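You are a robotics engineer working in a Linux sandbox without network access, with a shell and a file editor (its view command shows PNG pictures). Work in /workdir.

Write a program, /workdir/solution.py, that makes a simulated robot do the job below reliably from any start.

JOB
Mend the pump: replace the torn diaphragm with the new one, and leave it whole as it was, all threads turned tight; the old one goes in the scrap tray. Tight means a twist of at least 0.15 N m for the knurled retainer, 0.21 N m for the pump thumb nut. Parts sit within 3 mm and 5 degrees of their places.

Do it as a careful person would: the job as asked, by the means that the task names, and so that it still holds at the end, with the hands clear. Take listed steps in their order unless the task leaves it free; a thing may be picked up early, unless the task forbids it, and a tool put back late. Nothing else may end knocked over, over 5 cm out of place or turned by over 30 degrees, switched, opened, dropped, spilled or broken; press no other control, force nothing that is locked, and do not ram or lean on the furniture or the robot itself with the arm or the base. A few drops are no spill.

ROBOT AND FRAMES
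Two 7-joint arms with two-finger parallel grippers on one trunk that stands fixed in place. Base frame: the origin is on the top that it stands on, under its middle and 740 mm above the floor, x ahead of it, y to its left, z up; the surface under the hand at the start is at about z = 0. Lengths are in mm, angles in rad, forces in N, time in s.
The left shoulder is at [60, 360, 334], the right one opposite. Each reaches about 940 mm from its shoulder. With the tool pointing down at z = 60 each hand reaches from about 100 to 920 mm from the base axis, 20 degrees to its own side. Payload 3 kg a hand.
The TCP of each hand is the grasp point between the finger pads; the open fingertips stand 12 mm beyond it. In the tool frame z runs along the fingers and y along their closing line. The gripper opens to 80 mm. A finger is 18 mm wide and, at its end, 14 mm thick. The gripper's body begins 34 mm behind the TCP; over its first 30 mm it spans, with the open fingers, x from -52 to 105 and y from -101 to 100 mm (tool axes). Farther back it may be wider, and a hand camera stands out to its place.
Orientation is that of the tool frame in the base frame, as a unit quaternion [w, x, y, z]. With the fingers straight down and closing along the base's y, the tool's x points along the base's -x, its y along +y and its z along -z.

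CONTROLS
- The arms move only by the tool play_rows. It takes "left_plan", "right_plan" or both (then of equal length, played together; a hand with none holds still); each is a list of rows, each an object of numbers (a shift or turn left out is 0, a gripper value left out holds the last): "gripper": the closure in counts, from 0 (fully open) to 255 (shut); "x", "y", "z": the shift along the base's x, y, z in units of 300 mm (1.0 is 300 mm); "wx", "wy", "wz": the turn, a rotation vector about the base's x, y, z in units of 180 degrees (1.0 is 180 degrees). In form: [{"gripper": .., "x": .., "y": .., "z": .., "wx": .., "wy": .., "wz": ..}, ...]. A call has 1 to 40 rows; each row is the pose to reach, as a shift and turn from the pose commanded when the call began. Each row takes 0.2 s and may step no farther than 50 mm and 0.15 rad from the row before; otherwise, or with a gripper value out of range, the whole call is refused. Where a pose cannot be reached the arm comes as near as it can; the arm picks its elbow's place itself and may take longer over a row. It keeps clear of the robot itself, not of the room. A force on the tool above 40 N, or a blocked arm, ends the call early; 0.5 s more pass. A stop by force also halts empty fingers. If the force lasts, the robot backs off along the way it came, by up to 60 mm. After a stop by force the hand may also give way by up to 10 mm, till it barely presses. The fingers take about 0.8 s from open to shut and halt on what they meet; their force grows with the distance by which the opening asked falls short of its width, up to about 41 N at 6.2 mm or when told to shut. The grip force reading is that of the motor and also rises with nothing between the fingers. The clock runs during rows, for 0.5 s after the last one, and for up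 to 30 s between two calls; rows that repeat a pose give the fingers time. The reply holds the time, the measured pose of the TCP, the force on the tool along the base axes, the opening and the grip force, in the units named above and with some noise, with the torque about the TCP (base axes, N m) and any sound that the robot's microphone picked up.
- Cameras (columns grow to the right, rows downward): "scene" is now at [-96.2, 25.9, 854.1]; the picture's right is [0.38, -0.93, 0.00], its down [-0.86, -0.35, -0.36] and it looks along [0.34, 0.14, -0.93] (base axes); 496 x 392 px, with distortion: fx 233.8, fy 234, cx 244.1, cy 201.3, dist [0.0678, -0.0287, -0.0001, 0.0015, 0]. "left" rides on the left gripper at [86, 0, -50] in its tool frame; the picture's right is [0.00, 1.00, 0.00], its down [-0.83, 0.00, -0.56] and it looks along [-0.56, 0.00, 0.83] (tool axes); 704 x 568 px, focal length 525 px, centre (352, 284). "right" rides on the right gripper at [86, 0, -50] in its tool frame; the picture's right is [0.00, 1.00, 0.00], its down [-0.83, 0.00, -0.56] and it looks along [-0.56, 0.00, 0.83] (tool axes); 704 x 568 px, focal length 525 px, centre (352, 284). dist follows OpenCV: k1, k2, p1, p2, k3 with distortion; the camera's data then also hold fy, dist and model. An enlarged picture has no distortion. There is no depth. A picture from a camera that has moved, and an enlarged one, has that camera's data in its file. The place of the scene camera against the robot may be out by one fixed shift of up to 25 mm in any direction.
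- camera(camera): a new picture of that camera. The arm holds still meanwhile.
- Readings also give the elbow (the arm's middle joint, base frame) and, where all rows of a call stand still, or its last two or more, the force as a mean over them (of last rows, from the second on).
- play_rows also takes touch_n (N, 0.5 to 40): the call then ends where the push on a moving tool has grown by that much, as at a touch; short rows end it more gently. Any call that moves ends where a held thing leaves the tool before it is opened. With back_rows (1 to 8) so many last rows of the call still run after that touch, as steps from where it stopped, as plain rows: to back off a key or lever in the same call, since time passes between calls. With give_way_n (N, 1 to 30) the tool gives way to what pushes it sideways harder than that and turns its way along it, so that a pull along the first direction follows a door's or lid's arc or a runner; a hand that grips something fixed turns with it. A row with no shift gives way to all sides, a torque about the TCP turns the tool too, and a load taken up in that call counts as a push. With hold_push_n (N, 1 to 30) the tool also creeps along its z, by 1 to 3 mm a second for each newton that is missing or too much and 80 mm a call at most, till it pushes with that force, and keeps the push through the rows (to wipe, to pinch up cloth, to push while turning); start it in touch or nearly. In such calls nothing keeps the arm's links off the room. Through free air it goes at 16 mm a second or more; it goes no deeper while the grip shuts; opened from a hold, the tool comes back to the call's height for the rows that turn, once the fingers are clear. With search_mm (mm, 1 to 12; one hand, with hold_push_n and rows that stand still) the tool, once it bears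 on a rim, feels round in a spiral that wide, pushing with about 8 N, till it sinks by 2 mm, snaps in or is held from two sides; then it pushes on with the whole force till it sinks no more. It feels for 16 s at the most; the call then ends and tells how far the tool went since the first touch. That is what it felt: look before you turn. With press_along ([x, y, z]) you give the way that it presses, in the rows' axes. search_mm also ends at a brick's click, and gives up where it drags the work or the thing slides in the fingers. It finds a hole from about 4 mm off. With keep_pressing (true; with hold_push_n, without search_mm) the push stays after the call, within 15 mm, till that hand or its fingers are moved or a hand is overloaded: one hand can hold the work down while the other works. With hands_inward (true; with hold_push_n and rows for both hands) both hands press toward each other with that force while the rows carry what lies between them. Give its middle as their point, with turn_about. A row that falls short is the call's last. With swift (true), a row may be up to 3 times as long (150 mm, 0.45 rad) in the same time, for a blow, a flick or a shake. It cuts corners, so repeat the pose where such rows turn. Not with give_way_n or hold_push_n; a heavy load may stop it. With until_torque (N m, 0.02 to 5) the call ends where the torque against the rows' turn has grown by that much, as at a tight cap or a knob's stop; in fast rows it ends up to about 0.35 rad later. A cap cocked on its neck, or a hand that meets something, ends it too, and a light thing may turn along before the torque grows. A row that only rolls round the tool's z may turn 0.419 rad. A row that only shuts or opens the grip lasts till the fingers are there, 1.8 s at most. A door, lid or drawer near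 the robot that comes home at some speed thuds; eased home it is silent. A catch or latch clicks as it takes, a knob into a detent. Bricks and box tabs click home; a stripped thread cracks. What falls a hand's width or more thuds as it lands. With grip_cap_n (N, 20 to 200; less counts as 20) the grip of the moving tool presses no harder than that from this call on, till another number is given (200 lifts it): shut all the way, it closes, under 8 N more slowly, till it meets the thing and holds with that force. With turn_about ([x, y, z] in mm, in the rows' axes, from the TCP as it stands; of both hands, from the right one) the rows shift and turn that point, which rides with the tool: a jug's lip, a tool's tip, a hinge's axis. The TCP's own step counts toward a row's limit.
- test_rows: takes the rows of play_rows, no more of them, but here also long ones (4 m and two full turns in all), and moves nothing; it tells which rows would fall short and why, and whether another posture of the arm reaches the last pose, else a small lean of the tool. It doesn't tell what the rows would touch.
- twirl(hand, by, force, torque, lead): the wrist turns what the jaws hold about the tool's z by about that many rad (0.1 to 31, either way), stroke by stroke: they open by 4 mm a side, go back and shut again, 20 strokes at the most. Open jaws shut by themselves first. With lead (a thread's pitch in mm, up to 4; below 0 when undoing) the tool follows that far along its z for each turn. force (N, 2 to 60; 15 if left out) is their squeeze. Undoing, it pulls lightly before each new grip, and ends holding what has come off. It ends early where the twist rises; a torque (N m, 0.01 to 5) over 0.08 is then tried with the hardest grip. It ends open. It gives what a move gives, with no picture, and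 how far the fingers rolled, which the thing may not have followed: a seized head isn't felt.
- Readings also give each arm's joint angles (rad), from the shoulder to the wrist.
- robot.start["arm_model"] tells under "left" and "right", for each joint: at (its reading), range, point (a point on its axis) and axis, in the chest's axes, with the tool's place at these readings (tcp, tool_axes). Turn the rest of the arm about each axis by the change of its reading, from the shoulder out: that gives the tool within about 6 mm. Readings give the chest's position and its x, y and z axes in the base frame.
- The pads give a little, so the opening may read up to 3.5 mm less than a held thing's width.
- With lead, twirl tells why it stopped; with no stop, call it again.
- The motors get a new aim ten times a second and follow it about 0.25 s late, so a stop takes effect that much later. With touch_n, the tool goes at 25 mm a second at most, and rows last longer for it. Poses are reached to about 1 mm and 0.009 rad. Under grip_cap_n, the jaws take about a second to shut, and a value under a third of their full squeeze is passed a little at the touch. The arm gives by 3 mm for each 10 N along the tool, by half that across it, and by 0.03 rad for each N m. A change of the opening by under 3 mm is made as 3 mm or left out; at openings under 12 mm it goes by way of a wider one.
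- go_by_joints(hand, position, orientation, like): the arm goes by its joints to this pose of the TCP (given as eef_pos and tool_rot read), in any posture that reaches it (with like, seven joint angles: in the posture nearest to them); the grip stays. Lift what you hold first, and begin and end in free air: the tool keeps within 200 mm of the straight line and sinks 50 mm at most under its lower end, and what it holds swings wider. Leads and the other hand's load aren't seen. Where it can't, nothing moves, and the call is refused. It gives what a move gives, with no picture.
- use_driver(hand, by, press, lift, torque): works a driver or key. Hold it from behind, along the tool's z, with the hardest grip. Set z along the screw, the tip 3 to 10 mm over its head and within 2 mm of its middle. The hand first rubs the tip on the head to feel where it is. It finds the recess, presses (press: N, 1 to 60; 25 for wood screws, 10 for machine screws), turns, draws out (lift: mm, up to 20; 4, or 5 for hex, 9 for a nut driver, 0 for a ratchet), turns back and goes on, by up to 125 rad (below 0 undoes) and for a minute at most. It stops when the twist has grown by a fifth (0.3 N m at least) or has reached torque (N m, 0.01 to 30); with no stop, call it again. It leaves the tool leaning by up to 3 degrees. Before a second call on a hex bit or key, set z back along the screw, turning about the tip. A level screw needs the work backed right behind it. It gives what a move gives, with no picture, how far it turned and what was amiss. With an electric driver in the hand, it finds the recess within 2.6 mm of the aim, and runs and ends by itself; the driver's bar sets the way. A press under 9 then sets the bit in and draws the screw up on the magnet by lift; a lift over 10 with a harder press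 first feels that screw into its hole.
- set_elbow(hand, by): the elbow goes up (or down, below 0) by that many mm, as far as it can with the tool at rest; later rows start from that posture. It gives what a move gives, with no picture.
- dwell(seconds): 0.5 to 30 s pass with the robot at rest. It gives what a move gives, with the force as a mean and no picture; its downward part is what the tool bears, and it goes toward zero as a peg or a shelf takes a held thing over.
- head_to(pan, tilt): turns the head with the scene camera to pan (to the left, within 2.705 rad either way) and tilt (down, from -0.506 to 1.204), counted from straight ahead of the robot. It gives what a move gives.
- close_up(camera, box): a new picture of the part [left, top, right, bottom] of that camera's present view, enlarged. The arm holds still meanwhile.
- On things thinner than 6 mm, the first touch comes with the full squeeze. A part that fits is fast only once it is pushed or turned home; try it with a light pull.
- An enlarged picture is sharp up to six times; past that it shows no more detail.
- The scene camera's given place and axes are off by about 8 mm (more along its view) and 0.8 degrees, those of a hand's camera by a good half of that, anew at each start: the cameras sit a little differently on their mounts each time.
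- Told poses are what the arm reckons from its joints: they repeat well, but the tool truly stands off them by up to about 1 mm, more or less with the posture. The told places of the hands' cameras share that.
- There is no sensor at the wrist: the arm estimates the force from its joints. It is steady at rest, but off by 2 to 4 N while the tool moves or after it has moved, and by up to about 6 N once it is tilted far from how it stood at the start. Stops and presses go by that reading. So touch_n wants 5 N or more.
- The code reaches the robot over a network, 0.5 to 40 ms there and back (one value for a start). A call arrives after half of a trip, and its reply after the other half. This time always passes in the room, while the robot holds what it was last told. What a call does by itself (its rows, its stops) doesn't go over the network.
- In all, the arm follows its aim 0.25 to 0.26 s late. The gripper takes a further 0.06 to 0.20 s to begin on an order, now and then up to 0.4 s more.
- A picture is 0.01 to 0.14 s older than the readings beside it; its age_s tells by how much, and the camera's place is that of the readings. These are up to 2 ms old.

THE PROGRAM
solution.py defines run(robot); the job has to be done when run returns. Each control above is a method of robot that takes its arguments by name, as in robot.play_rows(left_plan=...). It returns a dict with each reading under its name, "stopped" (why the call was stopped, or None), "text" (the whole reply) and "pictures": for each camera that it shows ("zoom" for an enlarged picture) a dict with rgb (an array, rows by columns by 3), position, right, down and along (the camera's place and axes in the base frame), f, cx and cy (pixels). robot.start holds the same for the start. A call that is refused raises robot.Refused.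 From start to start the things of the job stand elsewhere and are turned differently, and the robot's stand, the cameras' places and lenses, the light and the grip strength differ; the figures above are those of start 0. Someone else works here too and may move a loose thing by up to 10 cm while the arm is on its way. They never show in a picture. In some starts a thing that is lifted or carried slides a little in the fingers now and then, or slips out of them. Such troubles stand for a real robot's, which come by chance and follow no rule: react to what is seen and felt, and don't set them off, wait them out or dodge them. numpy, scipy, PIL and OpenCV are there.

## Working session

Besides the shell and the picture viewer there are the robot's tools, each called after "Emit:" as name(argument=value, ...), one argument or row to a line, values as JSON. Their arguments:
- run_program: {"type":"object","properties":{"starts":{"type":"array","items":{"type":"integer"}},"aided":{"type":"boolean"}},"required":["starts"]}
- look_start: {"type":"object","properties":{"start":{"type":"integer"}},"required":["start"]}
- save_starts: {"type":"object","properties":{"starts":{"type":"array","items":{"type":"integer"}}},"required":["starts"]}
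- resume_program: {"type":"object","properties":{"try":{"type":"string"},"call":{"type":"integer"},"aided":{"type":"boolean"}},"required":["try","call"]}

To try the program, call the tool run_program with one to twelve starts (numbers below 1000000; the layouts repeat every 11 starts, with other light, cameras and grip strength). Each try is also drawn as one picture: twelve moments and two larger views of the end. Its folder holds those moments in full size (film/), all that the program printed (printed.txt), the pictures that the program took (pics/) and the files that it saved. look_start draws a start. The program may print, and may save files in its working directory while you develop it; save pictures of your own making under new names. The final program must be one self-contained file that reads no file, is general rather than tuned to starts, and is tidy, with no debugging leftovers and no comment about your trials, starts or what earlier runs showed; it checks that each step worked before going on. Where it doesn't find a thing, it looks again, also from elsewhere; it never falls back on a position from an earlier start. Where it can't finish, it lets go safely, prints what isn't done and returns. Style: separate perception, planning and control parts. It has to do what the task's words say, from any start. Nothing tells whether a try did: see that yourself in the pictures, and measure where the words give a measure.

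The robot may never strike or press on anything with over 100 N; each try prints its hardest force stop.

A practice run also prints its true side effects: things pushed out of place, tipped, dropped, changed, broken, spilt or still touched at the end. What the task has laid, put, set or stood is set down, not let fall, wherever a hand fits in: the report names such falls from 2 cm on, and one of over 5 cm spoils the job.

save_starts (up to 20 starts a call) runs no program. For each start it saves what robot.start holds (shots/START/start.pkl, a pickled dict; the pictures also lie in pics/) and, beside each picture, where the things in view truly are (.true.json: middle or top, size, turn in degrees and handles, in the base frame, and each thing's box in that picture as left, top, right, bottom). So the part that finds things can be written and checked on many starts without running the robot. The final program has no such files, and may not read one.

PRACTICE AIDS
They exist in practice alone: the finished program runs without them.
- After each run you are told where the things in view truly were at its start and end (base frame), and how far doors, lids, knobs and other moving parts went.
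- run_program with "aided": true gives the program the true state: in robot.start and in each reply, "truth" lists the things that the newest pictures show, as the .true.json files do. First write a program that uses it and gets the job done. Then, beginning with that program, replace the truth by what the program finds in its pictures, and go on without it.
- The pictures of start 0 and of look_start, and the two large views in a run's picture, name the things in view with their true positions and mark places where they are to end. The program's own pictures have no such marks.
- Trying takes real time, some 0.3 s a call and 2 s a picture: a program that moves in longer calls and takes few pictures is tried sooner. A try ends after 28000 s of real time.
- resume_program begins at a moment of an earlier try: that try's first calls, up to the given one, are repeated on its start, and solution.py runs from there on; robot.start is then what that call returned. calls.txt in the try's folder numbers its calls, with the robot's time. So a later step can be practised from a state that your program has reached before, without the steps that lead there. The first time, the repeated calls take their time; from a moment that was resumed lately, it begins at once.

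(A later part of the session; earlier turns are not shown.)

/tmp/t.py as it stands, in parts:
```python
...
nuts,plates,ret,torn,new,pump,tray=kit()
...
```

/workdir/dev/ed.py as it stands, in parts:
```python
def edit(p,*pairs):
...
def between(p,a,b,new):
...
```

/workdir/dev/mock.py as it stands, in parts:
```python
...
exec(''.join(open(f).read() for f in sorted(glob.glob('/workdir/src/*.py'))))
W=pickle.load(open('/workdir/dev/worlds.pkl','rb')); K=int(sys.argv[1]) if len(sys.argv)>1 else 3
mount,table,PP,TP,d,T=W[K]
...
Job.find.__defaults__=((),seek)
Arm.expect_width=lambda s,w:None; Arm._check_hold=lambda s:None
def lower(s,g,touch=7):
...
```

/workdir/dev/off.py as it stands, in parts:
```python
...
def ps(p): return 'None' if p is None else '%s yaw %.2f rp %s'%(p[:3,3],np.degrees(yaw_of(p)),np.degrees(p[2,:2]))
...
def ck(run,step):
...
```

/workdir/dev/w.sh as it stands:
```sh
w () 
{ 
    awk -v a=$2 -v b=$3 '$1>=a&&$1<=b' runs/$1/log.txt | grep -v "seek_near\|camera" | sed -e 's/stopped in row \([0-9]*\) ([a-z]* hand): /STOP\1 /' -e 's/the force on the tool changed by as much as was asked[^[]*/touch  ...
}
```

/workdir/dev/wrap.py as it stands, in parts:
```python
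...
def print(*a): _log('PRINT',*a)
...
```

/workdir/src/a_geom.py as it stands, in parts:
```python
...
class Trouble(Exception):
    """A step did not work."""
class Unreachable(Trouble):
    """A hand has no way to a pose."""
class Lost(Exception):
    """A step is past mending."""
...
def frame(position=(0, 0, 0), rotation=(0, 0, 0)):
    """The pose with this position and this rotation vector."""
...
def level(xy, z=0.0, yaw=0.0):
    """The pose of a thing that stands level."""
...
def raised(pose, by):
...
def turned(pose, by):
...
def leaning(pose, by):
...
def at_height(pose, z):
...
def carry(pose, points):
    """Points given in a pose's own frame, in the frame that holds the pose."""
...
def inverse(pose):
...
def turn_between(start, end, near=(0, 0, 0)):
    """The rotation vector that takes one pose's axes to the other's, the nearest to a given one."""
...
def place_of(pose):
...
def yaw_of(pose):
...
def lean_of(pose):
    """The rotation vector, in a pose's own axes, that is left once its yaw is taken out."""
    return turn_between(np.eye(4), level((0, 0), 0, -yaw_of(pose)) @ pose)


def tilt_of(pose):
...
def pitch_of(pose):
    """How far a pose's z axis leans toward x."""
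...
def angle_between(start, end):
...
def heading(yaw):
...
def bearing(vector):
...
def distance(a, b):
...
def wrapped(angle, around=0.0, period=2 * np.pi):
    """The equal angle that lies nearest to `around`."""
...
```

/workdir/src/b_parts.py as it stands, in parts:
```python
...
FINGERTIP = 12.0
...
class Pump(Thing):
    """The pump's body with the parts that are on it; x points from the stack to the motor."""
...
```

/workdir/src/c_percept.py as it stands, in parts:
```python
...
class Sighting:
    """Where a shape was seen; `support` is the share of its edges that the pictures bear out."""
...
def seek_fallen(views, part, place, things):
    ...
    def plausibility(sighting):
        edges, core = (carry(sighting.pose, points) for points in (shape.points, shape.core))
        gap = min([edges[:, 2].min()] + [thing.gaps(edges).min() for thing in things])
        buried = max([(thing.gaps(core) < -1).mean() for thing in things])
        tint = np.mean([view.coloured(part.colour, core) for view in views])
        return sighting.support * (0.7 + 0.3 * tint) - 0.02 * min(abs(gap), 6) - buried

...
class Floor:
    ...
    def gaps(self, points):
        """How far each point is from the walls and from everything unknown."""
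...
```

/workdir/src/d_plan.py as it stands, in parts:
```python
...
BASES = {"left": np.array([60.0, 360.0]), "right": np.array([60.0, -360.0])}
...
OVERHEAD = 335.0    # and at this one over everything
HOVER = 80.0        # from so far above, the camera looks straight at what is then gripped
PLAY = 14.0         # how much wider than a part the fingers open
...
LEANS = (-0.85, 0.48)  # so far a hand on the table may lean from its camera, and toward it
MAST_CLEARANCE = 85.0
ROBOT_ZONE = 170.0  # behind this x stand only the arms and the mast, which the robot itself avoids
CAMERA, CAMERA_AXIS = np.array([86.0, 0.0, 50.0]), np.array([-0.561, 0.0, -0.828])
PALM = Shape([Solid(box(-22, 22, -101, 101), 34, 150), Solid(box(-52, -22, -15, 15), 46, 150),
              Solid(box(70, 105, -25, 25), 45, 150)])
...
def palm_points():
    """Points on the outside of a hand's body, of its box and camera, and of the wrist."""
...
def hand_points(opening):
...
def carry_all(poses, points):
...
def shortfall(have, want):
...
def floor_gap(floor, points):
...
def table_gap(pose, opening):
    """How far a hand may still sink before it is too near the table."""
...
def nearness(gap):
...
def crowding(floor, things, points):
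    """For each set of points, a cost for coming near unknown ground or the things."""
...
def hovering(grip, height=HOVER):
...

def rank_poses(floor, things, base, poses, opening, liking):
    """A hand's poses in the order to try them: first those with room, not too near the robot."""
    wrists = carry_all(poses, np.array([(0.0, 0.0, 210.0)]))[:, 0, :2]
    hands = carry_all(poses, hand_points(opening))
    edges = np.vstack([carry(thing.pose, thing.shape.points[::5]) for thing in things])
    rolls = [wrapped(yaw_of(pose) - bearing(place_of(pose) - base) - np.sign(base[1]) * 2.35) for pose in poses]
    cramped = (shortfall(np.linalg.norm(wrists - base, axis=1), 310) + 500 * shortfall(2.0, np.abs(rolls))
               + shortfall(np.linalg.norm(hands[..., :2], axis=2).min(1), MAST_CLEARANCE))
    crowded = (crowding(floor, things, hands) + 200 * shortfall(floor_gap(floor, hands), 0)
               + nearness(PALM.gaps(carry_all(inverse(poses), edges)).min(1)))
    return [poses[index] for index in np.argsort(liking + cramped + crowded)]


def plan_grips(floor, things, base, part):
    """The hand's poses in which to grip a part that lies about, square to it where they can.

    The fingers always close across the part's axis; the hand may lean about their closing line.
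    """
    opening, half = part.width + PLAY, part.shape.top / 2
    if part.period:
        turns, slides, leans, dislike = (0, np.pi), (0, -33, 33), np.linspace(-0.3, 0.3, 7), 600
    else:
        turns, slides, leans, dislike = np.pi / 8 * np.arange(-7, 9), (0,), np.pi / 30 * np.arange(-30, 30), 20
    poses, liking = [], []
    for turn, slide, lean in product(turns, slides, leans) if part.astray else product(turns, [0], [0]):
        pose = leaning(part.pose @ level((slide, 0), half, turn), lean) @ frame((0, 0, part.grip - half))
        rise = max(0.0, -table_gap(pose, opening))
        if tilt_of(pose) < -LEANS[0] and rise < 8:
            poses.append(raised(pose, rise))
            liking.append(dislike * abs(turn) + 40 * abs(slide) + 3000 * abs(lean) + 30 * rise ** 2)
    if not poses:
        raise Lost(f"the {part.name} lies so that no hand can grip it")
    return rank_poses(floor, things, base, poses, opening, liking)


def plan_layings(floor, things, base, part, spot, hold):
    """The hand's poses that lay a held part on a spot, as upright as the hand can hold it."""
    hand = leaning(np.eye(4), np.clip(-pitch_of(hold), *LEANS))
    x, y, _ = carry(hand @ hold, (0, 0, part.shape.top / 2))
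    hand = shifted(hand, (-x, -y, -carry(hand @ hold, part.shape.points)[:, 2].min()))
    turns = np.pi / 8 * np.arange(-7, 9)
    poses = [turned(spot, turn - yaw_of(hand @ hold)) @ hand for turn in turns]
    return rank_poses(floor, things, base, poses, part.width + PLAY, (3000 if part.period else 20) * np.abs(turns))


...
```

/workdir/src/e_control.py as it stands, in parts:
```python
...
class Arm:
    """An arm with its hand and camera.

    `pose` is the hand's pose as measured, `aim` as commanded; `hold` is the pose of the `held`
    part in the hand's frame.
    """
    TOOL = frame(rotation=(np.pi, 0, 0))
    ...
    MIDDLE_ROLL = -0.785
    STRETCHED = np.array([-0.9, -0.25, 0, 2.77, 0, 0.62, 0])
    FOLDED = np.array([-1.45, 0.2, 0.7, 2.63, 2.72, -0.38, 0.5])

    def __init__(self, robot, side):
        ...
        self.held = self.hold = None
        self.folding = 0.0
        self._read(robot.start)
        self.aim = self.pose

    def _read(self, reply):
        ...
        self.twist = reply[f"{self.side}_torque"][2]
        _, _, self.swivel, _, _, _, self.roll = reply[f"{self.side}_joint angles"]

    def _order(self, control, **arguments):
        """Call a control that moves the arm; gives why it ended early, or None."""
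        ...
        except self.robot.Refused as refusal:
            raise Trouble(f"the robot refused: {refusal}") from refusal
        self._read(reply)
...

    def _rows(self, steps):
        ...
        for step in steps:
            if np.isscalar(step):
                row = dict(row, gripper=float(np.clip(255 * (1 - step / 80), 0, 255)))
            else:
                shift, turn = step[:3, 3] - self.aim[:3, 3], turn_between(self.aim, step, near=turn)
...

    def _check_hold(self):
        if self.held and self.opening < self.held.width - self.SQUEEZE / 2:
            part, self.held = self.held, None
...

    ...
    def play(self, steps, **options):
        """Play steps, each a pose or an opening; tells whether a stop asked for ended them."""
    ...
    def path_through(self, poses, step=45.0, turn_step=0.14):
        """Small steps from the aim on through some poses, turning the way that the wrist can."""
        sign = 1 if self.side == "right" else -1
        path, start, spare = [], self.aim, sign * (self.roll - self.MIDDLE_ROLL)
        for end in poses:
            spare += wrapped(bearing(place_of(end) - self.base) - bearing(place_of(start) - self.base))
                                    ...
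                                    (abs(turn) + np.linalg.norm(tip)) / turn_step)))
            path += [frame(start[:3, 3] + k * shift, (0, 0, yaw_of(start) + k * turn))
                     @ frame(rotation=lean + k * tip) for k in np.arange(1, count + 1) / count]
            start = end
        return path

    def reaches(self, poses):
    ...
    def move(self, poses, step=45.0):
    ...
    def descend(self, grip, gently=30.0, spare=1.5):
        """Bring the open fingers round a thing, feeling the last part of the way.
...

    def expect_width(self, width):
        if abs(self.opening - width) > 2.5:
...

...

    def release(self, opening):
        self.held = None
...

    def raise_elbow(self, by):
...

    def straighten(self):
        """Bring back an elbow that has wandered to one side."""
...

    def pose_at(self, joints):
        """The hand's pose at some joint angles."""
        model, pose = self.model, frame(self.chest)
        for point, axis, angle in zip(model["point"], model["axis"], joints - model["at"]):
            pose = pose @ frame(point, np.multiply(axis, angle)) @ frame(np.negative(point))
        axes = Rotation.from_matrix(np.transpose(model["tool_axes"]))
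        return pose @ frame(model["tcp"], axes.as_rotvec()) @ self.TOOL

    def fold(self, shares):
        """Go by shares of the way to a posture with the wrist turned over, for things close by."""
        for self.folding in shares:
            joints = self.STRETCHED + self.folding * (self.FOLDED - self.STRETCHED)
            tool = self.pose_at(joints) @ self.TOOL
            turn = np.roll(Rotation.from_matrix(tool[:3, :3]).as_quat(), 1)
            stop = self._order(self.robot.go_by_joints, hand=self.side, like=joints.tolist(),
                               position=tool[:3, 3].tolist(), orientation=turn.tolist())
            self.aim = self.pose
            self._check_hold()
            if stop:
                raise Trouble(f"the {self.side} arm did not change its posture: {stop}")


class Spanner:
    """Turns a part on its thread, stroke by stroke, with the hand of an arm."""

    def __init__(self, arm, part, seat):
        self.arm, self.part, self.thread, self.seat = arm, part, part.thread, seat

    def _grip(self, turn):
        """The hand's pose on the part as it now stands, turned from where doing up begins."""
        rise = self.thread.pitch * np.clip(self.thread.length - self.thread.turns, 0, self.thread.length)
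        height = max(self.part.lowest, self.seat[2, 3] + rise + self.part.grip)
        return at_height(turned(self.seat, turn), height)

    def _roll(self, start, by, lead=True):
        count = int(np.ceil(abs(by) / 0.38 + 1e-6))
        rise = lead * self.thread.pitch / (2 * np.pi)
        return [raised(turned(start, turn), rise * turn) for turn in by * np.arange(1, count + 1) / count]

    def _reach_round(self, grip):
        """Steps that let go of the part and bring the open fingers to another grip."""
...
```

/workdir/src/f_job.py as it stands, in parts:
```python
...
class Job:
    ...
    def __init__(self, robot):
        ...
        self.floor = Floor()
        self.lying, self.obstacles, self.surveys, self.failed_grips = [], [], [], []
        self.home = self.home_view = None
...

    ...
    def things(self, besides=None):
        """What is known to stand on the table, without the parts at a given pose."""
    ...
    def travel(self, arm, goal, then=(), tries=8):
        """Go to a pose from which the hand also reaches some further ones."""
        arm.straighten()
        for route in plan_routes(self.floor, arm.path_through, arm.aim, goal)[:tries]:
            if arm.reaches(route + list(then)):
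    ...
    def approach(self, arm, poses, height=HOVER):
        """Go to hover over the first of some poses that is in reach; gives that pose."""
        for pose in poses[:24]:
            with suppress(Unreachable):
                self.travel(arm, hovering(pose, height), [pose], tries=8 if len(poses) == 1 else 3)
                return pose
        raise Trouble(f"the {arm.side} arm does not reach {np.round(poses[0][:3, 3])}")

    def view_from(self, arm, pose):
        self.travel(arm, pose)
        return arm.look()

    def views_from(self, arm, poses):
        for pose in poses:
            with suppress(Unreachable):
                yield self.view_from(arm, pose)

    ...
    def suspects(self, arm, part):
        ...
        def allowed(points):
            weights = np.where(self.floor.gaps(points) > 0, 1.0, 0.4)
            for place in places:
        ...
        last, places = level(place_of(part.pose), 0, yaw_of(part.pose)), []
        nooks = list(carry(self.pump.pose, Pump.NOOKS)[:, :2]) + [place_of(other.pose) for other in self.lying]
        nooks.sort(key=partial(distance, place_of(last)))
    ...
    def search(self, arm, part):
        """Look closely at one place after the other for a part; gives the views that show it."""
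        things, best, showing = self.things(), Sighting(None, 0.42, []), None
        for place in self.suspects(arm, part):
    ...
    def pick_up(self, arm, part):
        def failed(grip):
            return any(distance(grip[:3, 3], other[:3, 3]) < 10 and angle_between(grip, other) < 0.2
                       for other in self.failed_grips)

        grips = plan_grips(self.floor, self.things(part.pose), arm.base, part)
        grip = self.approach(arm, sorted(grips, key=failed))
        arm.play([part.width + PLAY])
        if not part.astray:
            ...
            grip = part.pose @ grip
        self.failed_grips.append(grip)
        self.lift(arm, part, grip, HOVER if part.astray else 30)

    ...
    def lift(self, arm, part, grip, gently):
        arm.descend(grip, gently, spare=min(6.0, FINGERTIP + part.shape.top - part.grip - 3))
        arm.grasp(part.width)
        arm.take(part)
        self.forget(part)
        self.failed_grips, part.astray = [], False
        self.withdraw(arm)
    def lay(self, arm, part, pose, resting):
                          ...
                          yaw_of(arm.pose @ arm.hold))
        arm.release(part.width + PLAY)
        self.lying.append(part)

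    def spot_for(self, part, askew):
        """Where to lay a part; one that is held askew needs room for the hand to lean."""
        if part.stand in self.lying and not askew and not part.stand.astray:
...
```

```bash
cd /workdir; . dev/w.sh; m(){ grep -B$3 "$2" runs/$1/log.txt | grep "#[0-9]* play\|PRINT" | sed -e 's/stopped in row \([0-9]*\) ([a-z]* hand): /STOP\1 /' -e 's/the force on the tool [^[]*//' -e 's/  */ /g' -e 's/ play / /' -e 's/, / /g' -e 's/Tz [-0-9.]* //' -e 's/PRINT.*//'| cut -c1-150 | grep . | head -${4:-8}; }; echo 47; m 028_start47 "met some" 2; echo 50; m 028_start50 "met some" 2; echo 49;  m 028_start49 "met some\|slipped\|shut to" 2 12; echo 42; m 028_start42 "shut to" 5;  echo 51; m 028_start51 "slipped\|passed its limit at 5" 2; grep -o "soft goods tote[^}]*}" runs/028_start47/pics/*.true.json 2>/dev/null | head -1; ls runs/028_start47/pics | head -3; ls runs/028_start47/film
```

```text
47
 212.8 #111 r 40 t [205.1 -201.8 48.8] y-85.8 t24.7 F [0.1 -1.2 3.1] w 42.0 STOP25 
 213.5 #112 r 1 [205.2 -201.8 48.5] y-85.7 t24.8 F [0.5 -2.9 9.6] w 42.1 
 213.5 
 265.4 #157 r 40 t [212.0 -197.0 49.5] y71.3 t29.9 F [1.1 -1.6 2.5] w 42.0 STOP25 
 266.1 #158 r 1 [212.0 -196.9 49.0] y71.4 t29.9 F [1.3 -3.4 7.0] w 41.9 
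 266.1 
50
 212.1 #97 r 40 t [218.0 -63.1 54.3] y-40.6 t17.6 F [0.4 -0.3 3.3] w 41.8 STOP26 
 212.8 #98 r 1 [218.3 -63.2 53.7] y-40.6 t17.5 F [-1.9 -1.4 8.1] w 41.8 
 212.8 
 260.8 #127 r 40 t [217.0 -62.9 54.5] y139.2 t17.1 F [-0.3 0.0 2.5] w 41.8 STOP27 
 261.5 #128 r 1 [217.0 -63.0 53.8] y139.2 t17.1 F [1.0 0.1 9.2] w 41.5 
 261.5 
 317.8 #159 r 40 t [210.4 -57.4 56.2] y-42.0 t25.1 F [1.0 -1.6 1.0] w 42.4 STOP25 
 318.5 #160 r 1 [210.6 -57.3 55.7] y-42.0 t25.1 F [1.1 -1.9 5.6] w 42.2 
49
 163.3 #67 r 21 [279.6 -89.7 94.2] y-89.8 t0.2 F [-0.9 0.6 0.0] w 32.7 ['heard: thud'] [0.326 -0.007 0.565 2.883 0.005 0.265 -0.688]
 163.3 
 323.7 #137 r 21 [352.5 -20.0 95.0] y-72.8 t0.2 F [0.9 0.7 -0.3] w 32.7 ['heard: thud'] [1.443 0.229 -0.532 2.562 0.3 0.394 -1.225]
 323.7 
 384.3 #175 r 12 [328.3 -14.4 54.1] y159.3 t23.4 F [0.9 0.0 0.1] w 19.2 STOP3 the held thing left the tool; the commanded pose is now the [1.962 0.525
 384.3 
 453.4 #221 r 40 t [327.0 7.4 43.4] y-23.7 t28.4 F [1.1 0.2 0.5] w 40.8 STOP34 
 454.1 #222 r 1 [326.4 7.7 43.5] y-23.6 t28.5 F [0.8 0.0 5.5] w 40.8 
 454.1 
 528.1 #278 r 1 [334.0 7.7 31.0] y-21.4 t23.4 F [2.4 -1.1 1.8] w 41.9 
 529.0 #279 r 1 [333.8 8.3 34.5] y-21.7 t23.5 F [-0.4 -3.0 8.4] w 21.3 
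 529.0 
42
 359.4 #159 r 17 [326.3 -143.3 68.6] y-90.4 t48.1 F [-1.9 -2.0 2.8] w 41.4 [0.595 0.375 0.297 2.417 -0.621 1.192 -0.166]
 360.1 #160 r 1 [326.3 -143.4 68.8] y-90.4 t48.1 F [-1.8 -1.9 2.9] w 41.4 
 361.1 #161 r 2 [326.3 -143.4 68.8] y-90.4 t48.1 F [-1.8 -1.8 2.9] w 41.4 
 369.6 #162 r 40 t [326.6 -202.9 15.6] y-90.4 t48.1 F [0.4 -0.7 0.0] w 41.4 
 370.7 #163 r 1 [326.5 -202.8 15.6] y-90.4 t48.1 F [0.3 -0.8 0.1] w 19.8 
 370.7 
51
 164.7 #67 r 23 [288.4 -99.9 95.0] y-89.8 t0.4 F [-0.9 -0.5 2.0] w 32.7 ['heard: thud'] [0.258 -0.016 0.6 2.889 0.019 0.271 -0.735]
 164.7 
 221.5 #99 r 21 [313.0 -148.4 185.4] y-107.0 t12.8 F [-0.4 -1.2 0.2] w 19.8 STOP15 the held thing left the tool; the commanded pose is now th ['heard:
 221.5 
 402.5 #204 r 21 [285.7 62.9 236.3] y-46.2 t3.3 F [-0.6 -1.7 2.0] w 63.6 [-1.096 0.096 2.192 2.395 -0.169 0.841 -1.121]
 407.3 #205 r 21 [337.0 39.1 95.7] y19.4 t46.3 F [-0.7 -0.7 2.7] w 63.6 STOP21 [-1.424 -0.353 2.447 2.438 -2.327 0.339 -0.08]
 407.3 
 834.4 #420 r 16 [288.7 -100.6 167.7] y-89.2 t0.9 F [-0.9 -1.7 0.9] w 32.7 ['heard: thud'] [-1.602 0.375 2.353 2.857 -0.476 0.625 -0.398]
000_left.json
000_left.png
000_right.json
00_0s.png
01_30s.png
02_50s.png
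03_69s.png
04_87s.png
05_108s.png
06_135s.png
07_170s.png
08_206s.png
09_244s.png
10_290s.png
11_336s.png
```

```bash
cd /workdir; cat > dev/post.py <<'E'
import re,glob,sys,numpy as np
for f in sorted(glob.glob('/workdir/runs/%s_start*/log.txt'%sys.argv[1])):
    Q=[];T=[]
    for l in open(f):
        m=re.search(r'\[((?:-?[\d.]+, ){6}-?[\d.]+)\]\s*$',l)
        if m and re.search(r'#\d+ \w+ r ',l): Q.append(eval(m[1])); T.append(float(l.split()[0]))
    Q=np.array(Q); o=lambda j,v:[T[i] for i in np.flatnonzero(np.abs(Q[:,j])>v)]
    a,b=o(2,1.6),o(4,2.0); s=open(f).read()
    print(f.split('/')[3],'q3 max %.1f n>1.6 %d'%(np.abs(Q[:,2]).max(),len(a)),a[:1],'q5 max %.1f'%np.abs(Q[:,4]).max(),b[:1],'noway',s.count('has no way')+s.count('does not reach'),'set_elbow',s.count(' set_ '),'of which failed',len(re.findall(r'set_.*out of reach',s)))
E
python3 dev/post.py 027 | head -12; python3 dev/post.py 028; . dev/w.sh; w 028_start49 608 614 250 6
```

```text
027_start22 q3 max 1.3 n>1.6 0 [] q5 max 0.9 [] noway 0 set_elbow 57 of which failed 57
027_start23 q3 max 0.6 n>1.6 0 [] q5 max 1.3 [] noway 0 set_elbow 16 of which failed 16
027_start24 q3 max 0.9 n>1.6 0 [] q5 max 0.5 [] noway 0 set_elbow 65 of which failed 65
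027_start25 q3 max 0.8 n>1.6 0 [] q5 max 0.4 [] noway 0 set_elbow 36 of which failed 36
027_start26 q3 max 1.7 n>1.6 1 [54.2] q5 max 1.6 [] noway 0 set_elbow 36 of which failed 36
027_start27 q3 max 1.9 n>1.6 2 [555.8] q5 max 1.7 [] noway 0 set_elbow 54 of which failed 54
027_start28 q3 max 1.1 n>1.6 0 [] q5 max 0.5 [] noway 0 set_elbow 57 of which failed 57
027_start29 q3 max 1.3 n>1.6 0 [] q5 max 0.5 [] noway 0 set_elbow 39 of which failed 39
027_start30 q3 max 0.7 n>1.6 0 [] q5 max 0.4 [] noway 0 set_elbow 15 of which failed 15
027_start31 q3 max 1.9 n>1.6 3 [844.8] q5 max 1.6 [] noway 0 set_elbow 63 of which failed 63
027_start32 q3 max 2.1 n>1.6 1 [364.8] q5 max 0.7 [] noway 0 set_elbow 54 of which failed 54
027_start41 q3 max 0.8 n>1.6 0 [] q5 max 0.4 [] noway 0 set_elbow 20 of which failed 20
028_start42 q3 max 1.2 n>1.6 0 [] q5 max 1.7 [] noway 0 set_elbow 40 of which failed 39
028_start43 q3 max 1.2 n>1.6 0 [] q5 max 1.5 [] noway 0 set_elbow 20 of which failed 20
028_start44 q3 max 2.1 n>1.6 1 [615.9] q5 max 1.4 [] noway 0 set_elbow 48 of which failed 48
028_start45 q3 max 2.6 n>1.6 78 [603.4] q5 max 2.2 [1702.0] noway 0 set_elbow 110 of which failed 110
028_start46 q3 max 2.3 n>1.6 2 [409.5] q5 max 2.1 [285.6] noway 29 set_elbow 25 of which failed 25
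028_start47 q3 max 1.4 n>1.6 0 [] q5 max 0.9 [] noway 1 set_elbow 5 of which failed 5
028_start48 q3 max 1.7 n>1.6 1 [56.8] q5 max 1.1 [] noway 0 set_elbow 22 of which failed 22
028_start49 q3 max 2.3 n>1.6 2 [598.6] q5 max 2.0 [444.5] noway 11 set_elbow 59 of which failed 59
028_start50 q3 max 1.9 n>1.6 3 [253.1] q5 max 1.5 [] noway 0 set_elbow 37 of which failed 37
028_start51 q3 max 2.5 n>1.6 160 [202.2] q5 max 2.4 [296.2] noway 0 set_elbow 14 of which failed 14
 608.7 #340 r 9 t [319.3 12.3 42.1] y153.3 t36.7 F [0.4 -0.7 1.3] w 43.2 STOP3 touch 
 609.4 #341 r 1 [319.5 12.3 41.6] y153.4 t36.6 F [-1.8 -0.9 5.0] w 43.2 
 609.4 PRINT Trouble: the fingers met something on their way down.
 609.4 recover thumb nut
 610.5 #342 r 2 [319.5 12.1 41.9] y153.3 t36.8 F [-2.0 0.0 1.8] w 65.3 
 613.3 #343 r 11 [320.0 12.1 185.4] y152.9 t37.0 F [2.2 0.9 0.5] w 65.3 [-0.384 -0.634 1.707 2.751 0.745 0.042 1.171]
```

```bash
cd /workdir; cat > /tmp/e2.py <<'E'
import sys; sys.path.insert(0,'/workdir/dev')
from ed import *
edit('src/a_geom.py',
('''    """The rotation vector, in a pose's own axes, that is left once its yaw is taken out."""
    return turn_between(np.eye(4), level((0, 0), 0, -yaw_of(pose)) @ pose)
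''','''    """The rotation vector that tips a level pose of the same yaw into this one."""
    return turn_between(level((0, 0), 0, yaw_of(pose)), pose)
'''))
P='src/d_plan.py'
between(P,'def rank_poses(','def plan_layings(','''def rank_poses(floor, things, base, poses, opening, liking):
    """A hand's poses in the order to try them: first those with room for the hand and the arm."""
    def awkwardness(pose):
        outward = bearing(place_of(pose) - base)
        wrist, beyond = carry(pose, [(0, 0, 210), (0, 0, 600)])[:, :2] - base
        roll = wrapped(yaw_of(pose) - outward - np.sign(base[1]) * 2.35)
        return (shortfall(np.linalg.norm(wrist), 310) + 4 * shortfall(beyond @ heading(outward), 310)
                + 500 * shortfall(2.0, abs(roll)))

    hands = carry_all(poses, np.vstack([hand_points(opening), palm_points() + (0, 0, HOVER)]))
    edges = np.vstack([carry(thing.pose, thing.shape.points[::5]) for thing in things])
    crowded = (crowding(floor, things, hands) + 200 * shortfall(floor_gap(floor, hands), 0)
               + nearness(PALM.gaps(carry_all(inverse(poses), edges)).min(1))
               + shortfall(np.linalg.norm(hands[..., :2], axis=2).min(1), MAST_CLEARANCE))
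    return [poses[index] for index in np.argsort(crowded + liking + [awkwardness(pose) for pose in poses])]


def possible_grips(part):
    """The hand's poses round a part, each with a cost for the work that is left to do after it.

    The fingers close across the part's axis.  For a part that is astray the hand may also lean
    about their closing line; as a last resort it takes a small part from above as that lies.
    """
    half, flat = part.shape.top / 2, abs(part.pose[2, 2])
    turns = (0, np.pi) if part.period or flat < 0.8 else ALL_TURNS
    slides = (0, -33, 33) if part.period and part.astray else (0,)
    leans = np.pi / 30 * np.arange(1, 4 if part.period else 31) if part.astray else []
    for turn, slide in product(turns, slides):
        middle = part.pose @ level((slide, 0), half, turn)
        cost = (600 if part.period else 20) * abs(turn) + 40 * abs(slide)
        yield hovering(middle, part.grip - half), cost
        for lean in np.r_[leans, np.negative(leans)]:
            left_over = abs(lean - np.clip(lean, *LEANS))
            yield (raised(leaning(middle, lean), flat * (part.grip - half)),
                   cost + 400 + 300 * abs(lean) + 3000 * left_over)
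    if part.thread and flat < 0.95:
        for turn in ALL_TURNS:
            yield level(part.middle, part.middle[2], turn), 5000


def plan_grips(floor, things, base, part):
    """The hand's poses in which to grip a part that lies about, the best first."""
    opening, poses, liking = part.width + PLAY, [], []
    for pose, cost in possible_grips(part):
        rise = max(0.0, -table_gap(pose, opening))
        if tilt_of(pose) < -LEANS[0] and rise < 8:
            poses.append(raised(pose, rise))
            liking.append(cost + 600 * tilt_of(pose) ** 2 + 30 * rise ** 2)
    if not poses:
        raise Lost(f"the {part.name} lies so that no hand can grip it")
    return rank_poses(floor, things, base, poses, opening, liking)


''')
edit(P,
('''    turns = np.pi / 8 * np.arange(-7, 9)
    poses = [turned(spot, turn - yaw_of(hand @ hold)) @ hand for turn in turns]
    return rank_poses(floor, things, base, poses, part.width + PLAY, (3000 if part.period else 20) * np.abs(turns))
''','''    poses = [turned(spot, turn - yaw_of(hand @ hold)) @ hand for turn in ALL_TURNS]
    liking = (3000 if part.period else 20) * np.abs(ALL_TURNS)
    return rank_poses(floor, things, base, poses, part.width + PLAY, liking)
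'''),
('''MAST_CLEARANCE = 85.0
''','''ALL_TURNS = np.pi / 8 * np.arange(-7, 9)
MAST_CLEARANCE = 85.0
'''))
C='src/e_control.py'
edit(C,
('''    STRETCHED = np''','''    PLAIN = np.array([0.6, -0.1, 0, 2.0, 0, 1.24, MIDDLE_ROLL])
    STRETCHED = np'''),
('''        self.folding = 0.0
''','''        self.sign = 1 if side == "right" else -1
        self.folding, self.opening_asked = 0.0, 80.0
'''),
('''        _, _, self.swivel, _, _, _, self.roll = reply''','''        _, _, self.swivel, _, self.wring, _, self.roll = reply'''),
('''            if np.isscalar(step):
                row = dict''','''            if np.isscalar(step):
                self.opening_asked = step
                row = dict'''),
('''self.opening < self.held.width - self.SQUEEZE / 2''','''self.opening < self.opening_asked + self.SQUEEZE / 2'''),
('''        sign = 1 if self.side == "right" else -1
        path, start, spare = [], self.aim, sign * (self.roll - self.MIDDLE_ROLL)
''','''        path, start, spare = [], self.aim, self.sign * (self.roll - self.MIDDLE_ROLL)
'''),
('''            path += [frame(start[:3, 3] + k * shift, (0, 0, yaw_of(start) + k * turn))
                     @ frame(rotation=lean + k * tip) for k in np.arange(1, count + 1) / count]
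''','''            path += [turned(frame(start[:3, 3] + k * shift, lean + k * tip), yaw_of(start) + k * turn)
                     for k in np.arange(1, count + 1) / count]
'''))
between(C,'    def expect_width(','    def release(','''    def expect_width(self, least, most=None):
        if not least - 2.5 < self.opening < (most or least) + 2.5:
            raise Trouble(f"the fingers shut to {self.opening:.0f} mm, not {least:.0f} mm")

    def grasp(self, least, most=None):
        self.play([least - self.SQUEEZE])
        self.expect_width(least, most)

    def is_square_to(self, part):
        return abs(self.pose[:3, 1] @ part.pose[:3, 2]) < 0.1

    def take(self, part):
        """Note that the fingers hold a part; they have drawn it to the middle between them."""
        hold = inverse(self.pose) @ part.pose
        if self.is_square_to(part):
            lean = pitch_of(hold) if tilt_of(hold) > 0.04 else 0.0
            backward = part.period > np.pi and hold[0, 0] < 0
            hold = turned(frame(hold[:3, 3] * (1, 0, 1), (0, lean, 0)), np.pi * backward)
        self.held, self.hold = part, hold

''')
between(C,'    def straighten(','class Spanner','''    def pose_at(self, joints):
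        """The hand's pose at some joint angles."""
        model, pose = self.model, frame(self.chest)
        for point, axis, angle in zip(model["point"], model["axis"], joints - model["at"]):
            pose = pose @ frame(point, np.multiply(axis, angle)) @ frame(np.negative(point))
        axes = Rotation.from_matrix(np.transpose(model["tool_axes"]))
        return pose @ frame(model["tcp"], axes.as_rotvec()) @ self.TOOL

    def take_posture(self, joints):
        tool = self.pose_at(joints) @ self.TOOL
        turn = np.roll(Rotation.from_matrix(tool[:3, :3]).as_quat(), 1)
        stop = self._order(self.robot.go_by_joints, hand=self.side, like=joints.tolist(),
                           position=tool[:3, 3].tolist(), orientation=turn.tolist())
        self.aim = self.pose
        self._check_hold()
        if stop:
            raise Trouble(f"the {self.side} arm did not change its posture: {stop}")

    def straighten(self):
        """Bring back an elbow that has wandered to one side."""
        if not self.held and 0.35 < abs(self.swivel) < 1.5:
            self.raise_elbow(150)

    def unwind(self):
        """Get out of a contorted posture, high over the table."""
        if abs(self.swivel) > 1.6 or abs(self.wring) > 1.9:
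            joints = self.PLAIN * (self.sign, 1, 1, 1, 1, 1, 1)
            plain = self.pose_at(joints)
            up = at_height(self.aim, plain[2, 3])
            for poses in ([up, plain], [up], [at_height(up, OVERHEAD - 40)]):
                if self.reaches(poses):
                    self.move(poses)
                    with suppress(Refusal):
                        return self.take_posture(joints)

    def fold(self, shares):
        """Go by shares of the way to a posture with the wrist turned over, for things close by."""
        for self.folding in shares:
            self.take_posture(self.STRETCHED + self.folding * (self.FOLDED - self.STRETCHED))


''')
edit(C,('''            raise Trouble(f"the robot refused: {refusal}") from refusal''','''            raise Unreachable(f"the robot refused: {refusal}") from refusal'''),
('''            for poses in ([up, plain], [up], [at_height(up, OVERHEAD - 40)]):
                if self.reaches(poses):
                    self.move(poses)
                    with suppress(Refusal):
                        return self.take_posture(joints)
''','''            way = next(filter(self.reaches, ([up, plain], [up], [at_height(up, OVERHEAD - 20)])), None)
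            if way:
                self.move(way)
                with suppress(Unreachable):
                    self.take_posture(joints)
'''))
J='src/f_job.py'
edit(J,
('self.surveys, self.failed_grips = [], [], [], []','self.surveys, self.tried = [], [], [], []'),
('''        arm.straighten()
        for route in''','''        arm.unwind()
        arm.straighten()
        for route in'''),
('''        """Go to hover over the first of some poses that is in reach; gives that pose."""
        for pose in poses[:24]:
            with suppress(Unreachable):
                self.travel(arm, hovering(pose, height), [pose], tries=8 if len(poses) == 1 else 3)
                return pose
''','''        """Go to hover over the first of some poses that is in reach; gives that pose.

        Poses like those tried since a hand last took or laid something come last.
        """
        def tried(pose):
            return any(distance(pose[:3, 3], other[:3, 3]) < 10 and angle_between(pose, other) < 0.2
                       for other in self.tried)

        for pose in sorted(poses, key=tried)[:24]:
            self.tried.append(pose)
            with suppress(Unreachable):
                self.travel(arm, hovering(pose, height), [pose, raised(pose, 2 * HOVER)][:1 + (height == HOVER)],
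                            tries=8 if len(poses) == 1 else 3)
                return pose
'''),
('''        def failed(grip):
            return any(distance(grip[:3, 3], other[:3, 3]) < 10 and angle_between(grip, other) < 0.2
                       for other in self.failed_grips)

        grips = plan_grips(self.floor, self.things(part.pose), arm.base, part)
        grip = self.approach(arm, sorted(grips, key=failed))
''','''        grip = self.approach(arm, plan_grips(self.floor, self.things(part.pose), arm.base, part))
'''),
('''        self.failed_grips.append(grip)
''',''),
('''        arm.descend(grip, gently, spare=min(6.0, FINGERTIP + part.shape.top - part.grip - 3))
        arm.grasp(part.width)
''','''        arm.descend(grip, gently, spare=5.0 if tilt_of(part.pose) < 0.1 else 2.0)
        if arm.is_square_to(part):
            arm.grasp(part.width)
        else:
            arm.grasp(part.shape.top, part.width + 4)
'''),
('self.failed_grips, part.astray = [], False','self.tried, part.astray = [], False'),
('''        arm.release(part.width + PLAY)
        self.lying.append(part)

    def spot_for''','''        arm.release(part.width + PLAY)
        self.lying.append(part)
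        self.tried = []

    def spot_for'''),
('np.where(self.floor.gaps(points) > 0, 1.0, 0.4)','np.interp(self.floor.gaps(points), (-25, -5), (0.15, 1.0))'),
('''list(carry(self.pump.pose, Pump.NOOKS)[:, :2]) + [place_of(other.pose) for other in self.lying]''','''[*carry(self.pump.pose, Pump.NOOKS)[:, :2], *(place_of(each.pose) for each in self.lying + [part])]'''),
('Sighting(None, 0.42, [])','Sighting(None, 0.5, [])'),
)
edit('src/c_percept.py',('sighting.support * (0.7 + 0.3 * tint)','sighting.support * min(1.0, 0.4 + tint)'))
edit('dev/mock.py',("Arm.expect_width=lambda s,w:None","Arm.expect_width=lambda s,w,m=0:None"))
E
python3 /tmp/e2.py; python3 dev/mock.py 3 | tail -3; python3 /tmp/t.py; cat > /tmp/t2.py <<'E'
exec(open('/workdir/dev/off.py').read())
for R,mid,yaw,tilt in [('028_start50',(229.5,-57.8,11.8),156,46),('028_start49',(329,-11.8,14.2),158,90),('028_start49',(337.6,12.8,14.2),160,90),('028_start51',(397,60,8.5),0,180),('028_start46',(412,-166,14.2),174,90),('028_start47',(205,-219,8.5),0,180),('028_start42',(326,-208,8.5),0,180),('028_start43',(244,-57,8.5),0,0),('028_start45',(127,-28,14.2),0,90)]:
    job=ck(R,1); p=job.nuts[0]; p.astray=True; p.pose=leaning(frame(mid,(0,0,np.radians(yaw))),np.radians(tilt))@frame((0,0,-8.5))
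    t=time.time(); G=plan_grips(job.floor,job.things(),BASES['right'],p)
    out=[]
    for g in G[:3]:
        H=carry(g,hand_points(42)); out.append('y%.0f t%.0f dir%.0f z%.0f hold%.0f gap %.0f/%.0f'%(np.degrees(yaw_of(g)),np.degrees(tilt_of(g)),np.degrees(bearing(g[:2,2])),g[2,3],np.degrees(tilt_of(inverse(g)@p.pose)),min(x.gaps(H).min() for x in job.things()),floor_gap(job.floor,H)))
    print(R[-2:],len(G),'%.1fs'%(time.time()-t),' | '.join(out))
print(ps(job.right.pose_at(Arm.PLAIN)),ps(job.left.pose_at(Arm.PLAIN*(-1,1,1,1,1,1,1))))
E
python3 /tmp/t2.py
```

```text
check the twist of the thumb nut              t 1028 calls 415 cpu 0.0 [234.  70. 226.]
put the pump back in its place                t 1067 calls 432 cpu 0.1 [293. 170. 400.]
1071.8000000000839 59
026_start21 thumb nut 3 (283, -89, 14) [282.78 -89.17  14.09] tilt 90 0.74 1.4s
027_start29 thumb nut 2 (334, -80, 9) [334.11 -79.71   8.68] tilt 180 0.76 1.0s
027_start28 thumb nut 2 (294, -105, 12) [ 310.94 -124.29    9.29] tilt 16 0.83 1.0s
027_start24 thumb nut 2 (539, -276, 15) [ 514.99 -279.03    9.9 ] tilt 91 0.36 1.0s
027_start27 thumb nut 3 (226, 27, 22) [226.56  27.13  25.55] tilt 90 0.67 3.8s
027_start25 chamber plate 3 (308, -122, 17) [ 307.46 -123.86   17.74] tilt 17 0.84 3.1s
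027_start23 torn 3 (217, 101, 90) [218.04  98.86  92.49] tilt 30 0.47 2.9s
027_start32 retainer 3 (372, -62, 14) [370.49 -61.03  16.03] tilt 45 0.61 0.9s
50 43 0.0s y-135 t0 dir0 z13 hold46 gap -4/120 | y45 t0 dir0 z13 hold46 gap -7/81 | y23 t0 dir0 z13 hold46 gap -7/71
49 44 0.0s y-68 t0 dir0 z14 hold90 gap -3/8 | y-158 t0 dir0 z14 hold90 gap -5/22 | y23 t0 dir0 z14 hold90 gap -5/3
49 44 0.0s y0 t0 dir0 z14 hold90 gap -0/3 | y180 t0 dir0 z14 hold90 gap -6/3 | y-158 t0 dir0 z14 hold90 gap -6/-6
51 240 0.2s y-180 t30 dir-180 z19 hold150 gap -1/-4 | y-158 t30 dir-158 z19 hold150 gap -1/-10 | y-158 t24 dir-158 z15 hold156 gap 8/-14
46 44 0.0s y174 t6 dir174 z14 hold84 gap 22/24 | y174 t12 dir174 z14 hold78 gap 20/24 | y174 t0 dir-0 z14 hold90 gap 23/24
47 240 0.2s y68 t30 dir68 z19 hold150 gap 0/33 | y-90 t30 dir90 z15 hold150 gap 3/8 | y112 t30 dir113 z19 hold150 gap 1/52
42 240 0.2s y-68 t48 dir113 z15 hold132 gap 23/44 | y-90 t48 dir90 z15 hold132 gap 18/34 | y112 t24 dir113 z15 hold156 gap 27/44
43 224 0.2s y90 t6 dir-90 z15 hold6 gap 2/58 | y-90 t6 dir-90 z15 hold6 gap 0/58 | y158 t42 dir-23 z16 hold42 gap -1/34
45 44 0.0s y-45 t0 dir0 z14 hold90 gap 13/120 | y-23 t0 dir0 z14 hold90 gap 4/120 | y-68 t0 dir0 z14 hold90 gap 13/120
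[496.5  -61.24 403.62] yaw -100.65 rp [-0.06  0.07] [496.35 658.71 403.62] yaw 169.41 rp [-0.06 -0.07]
```

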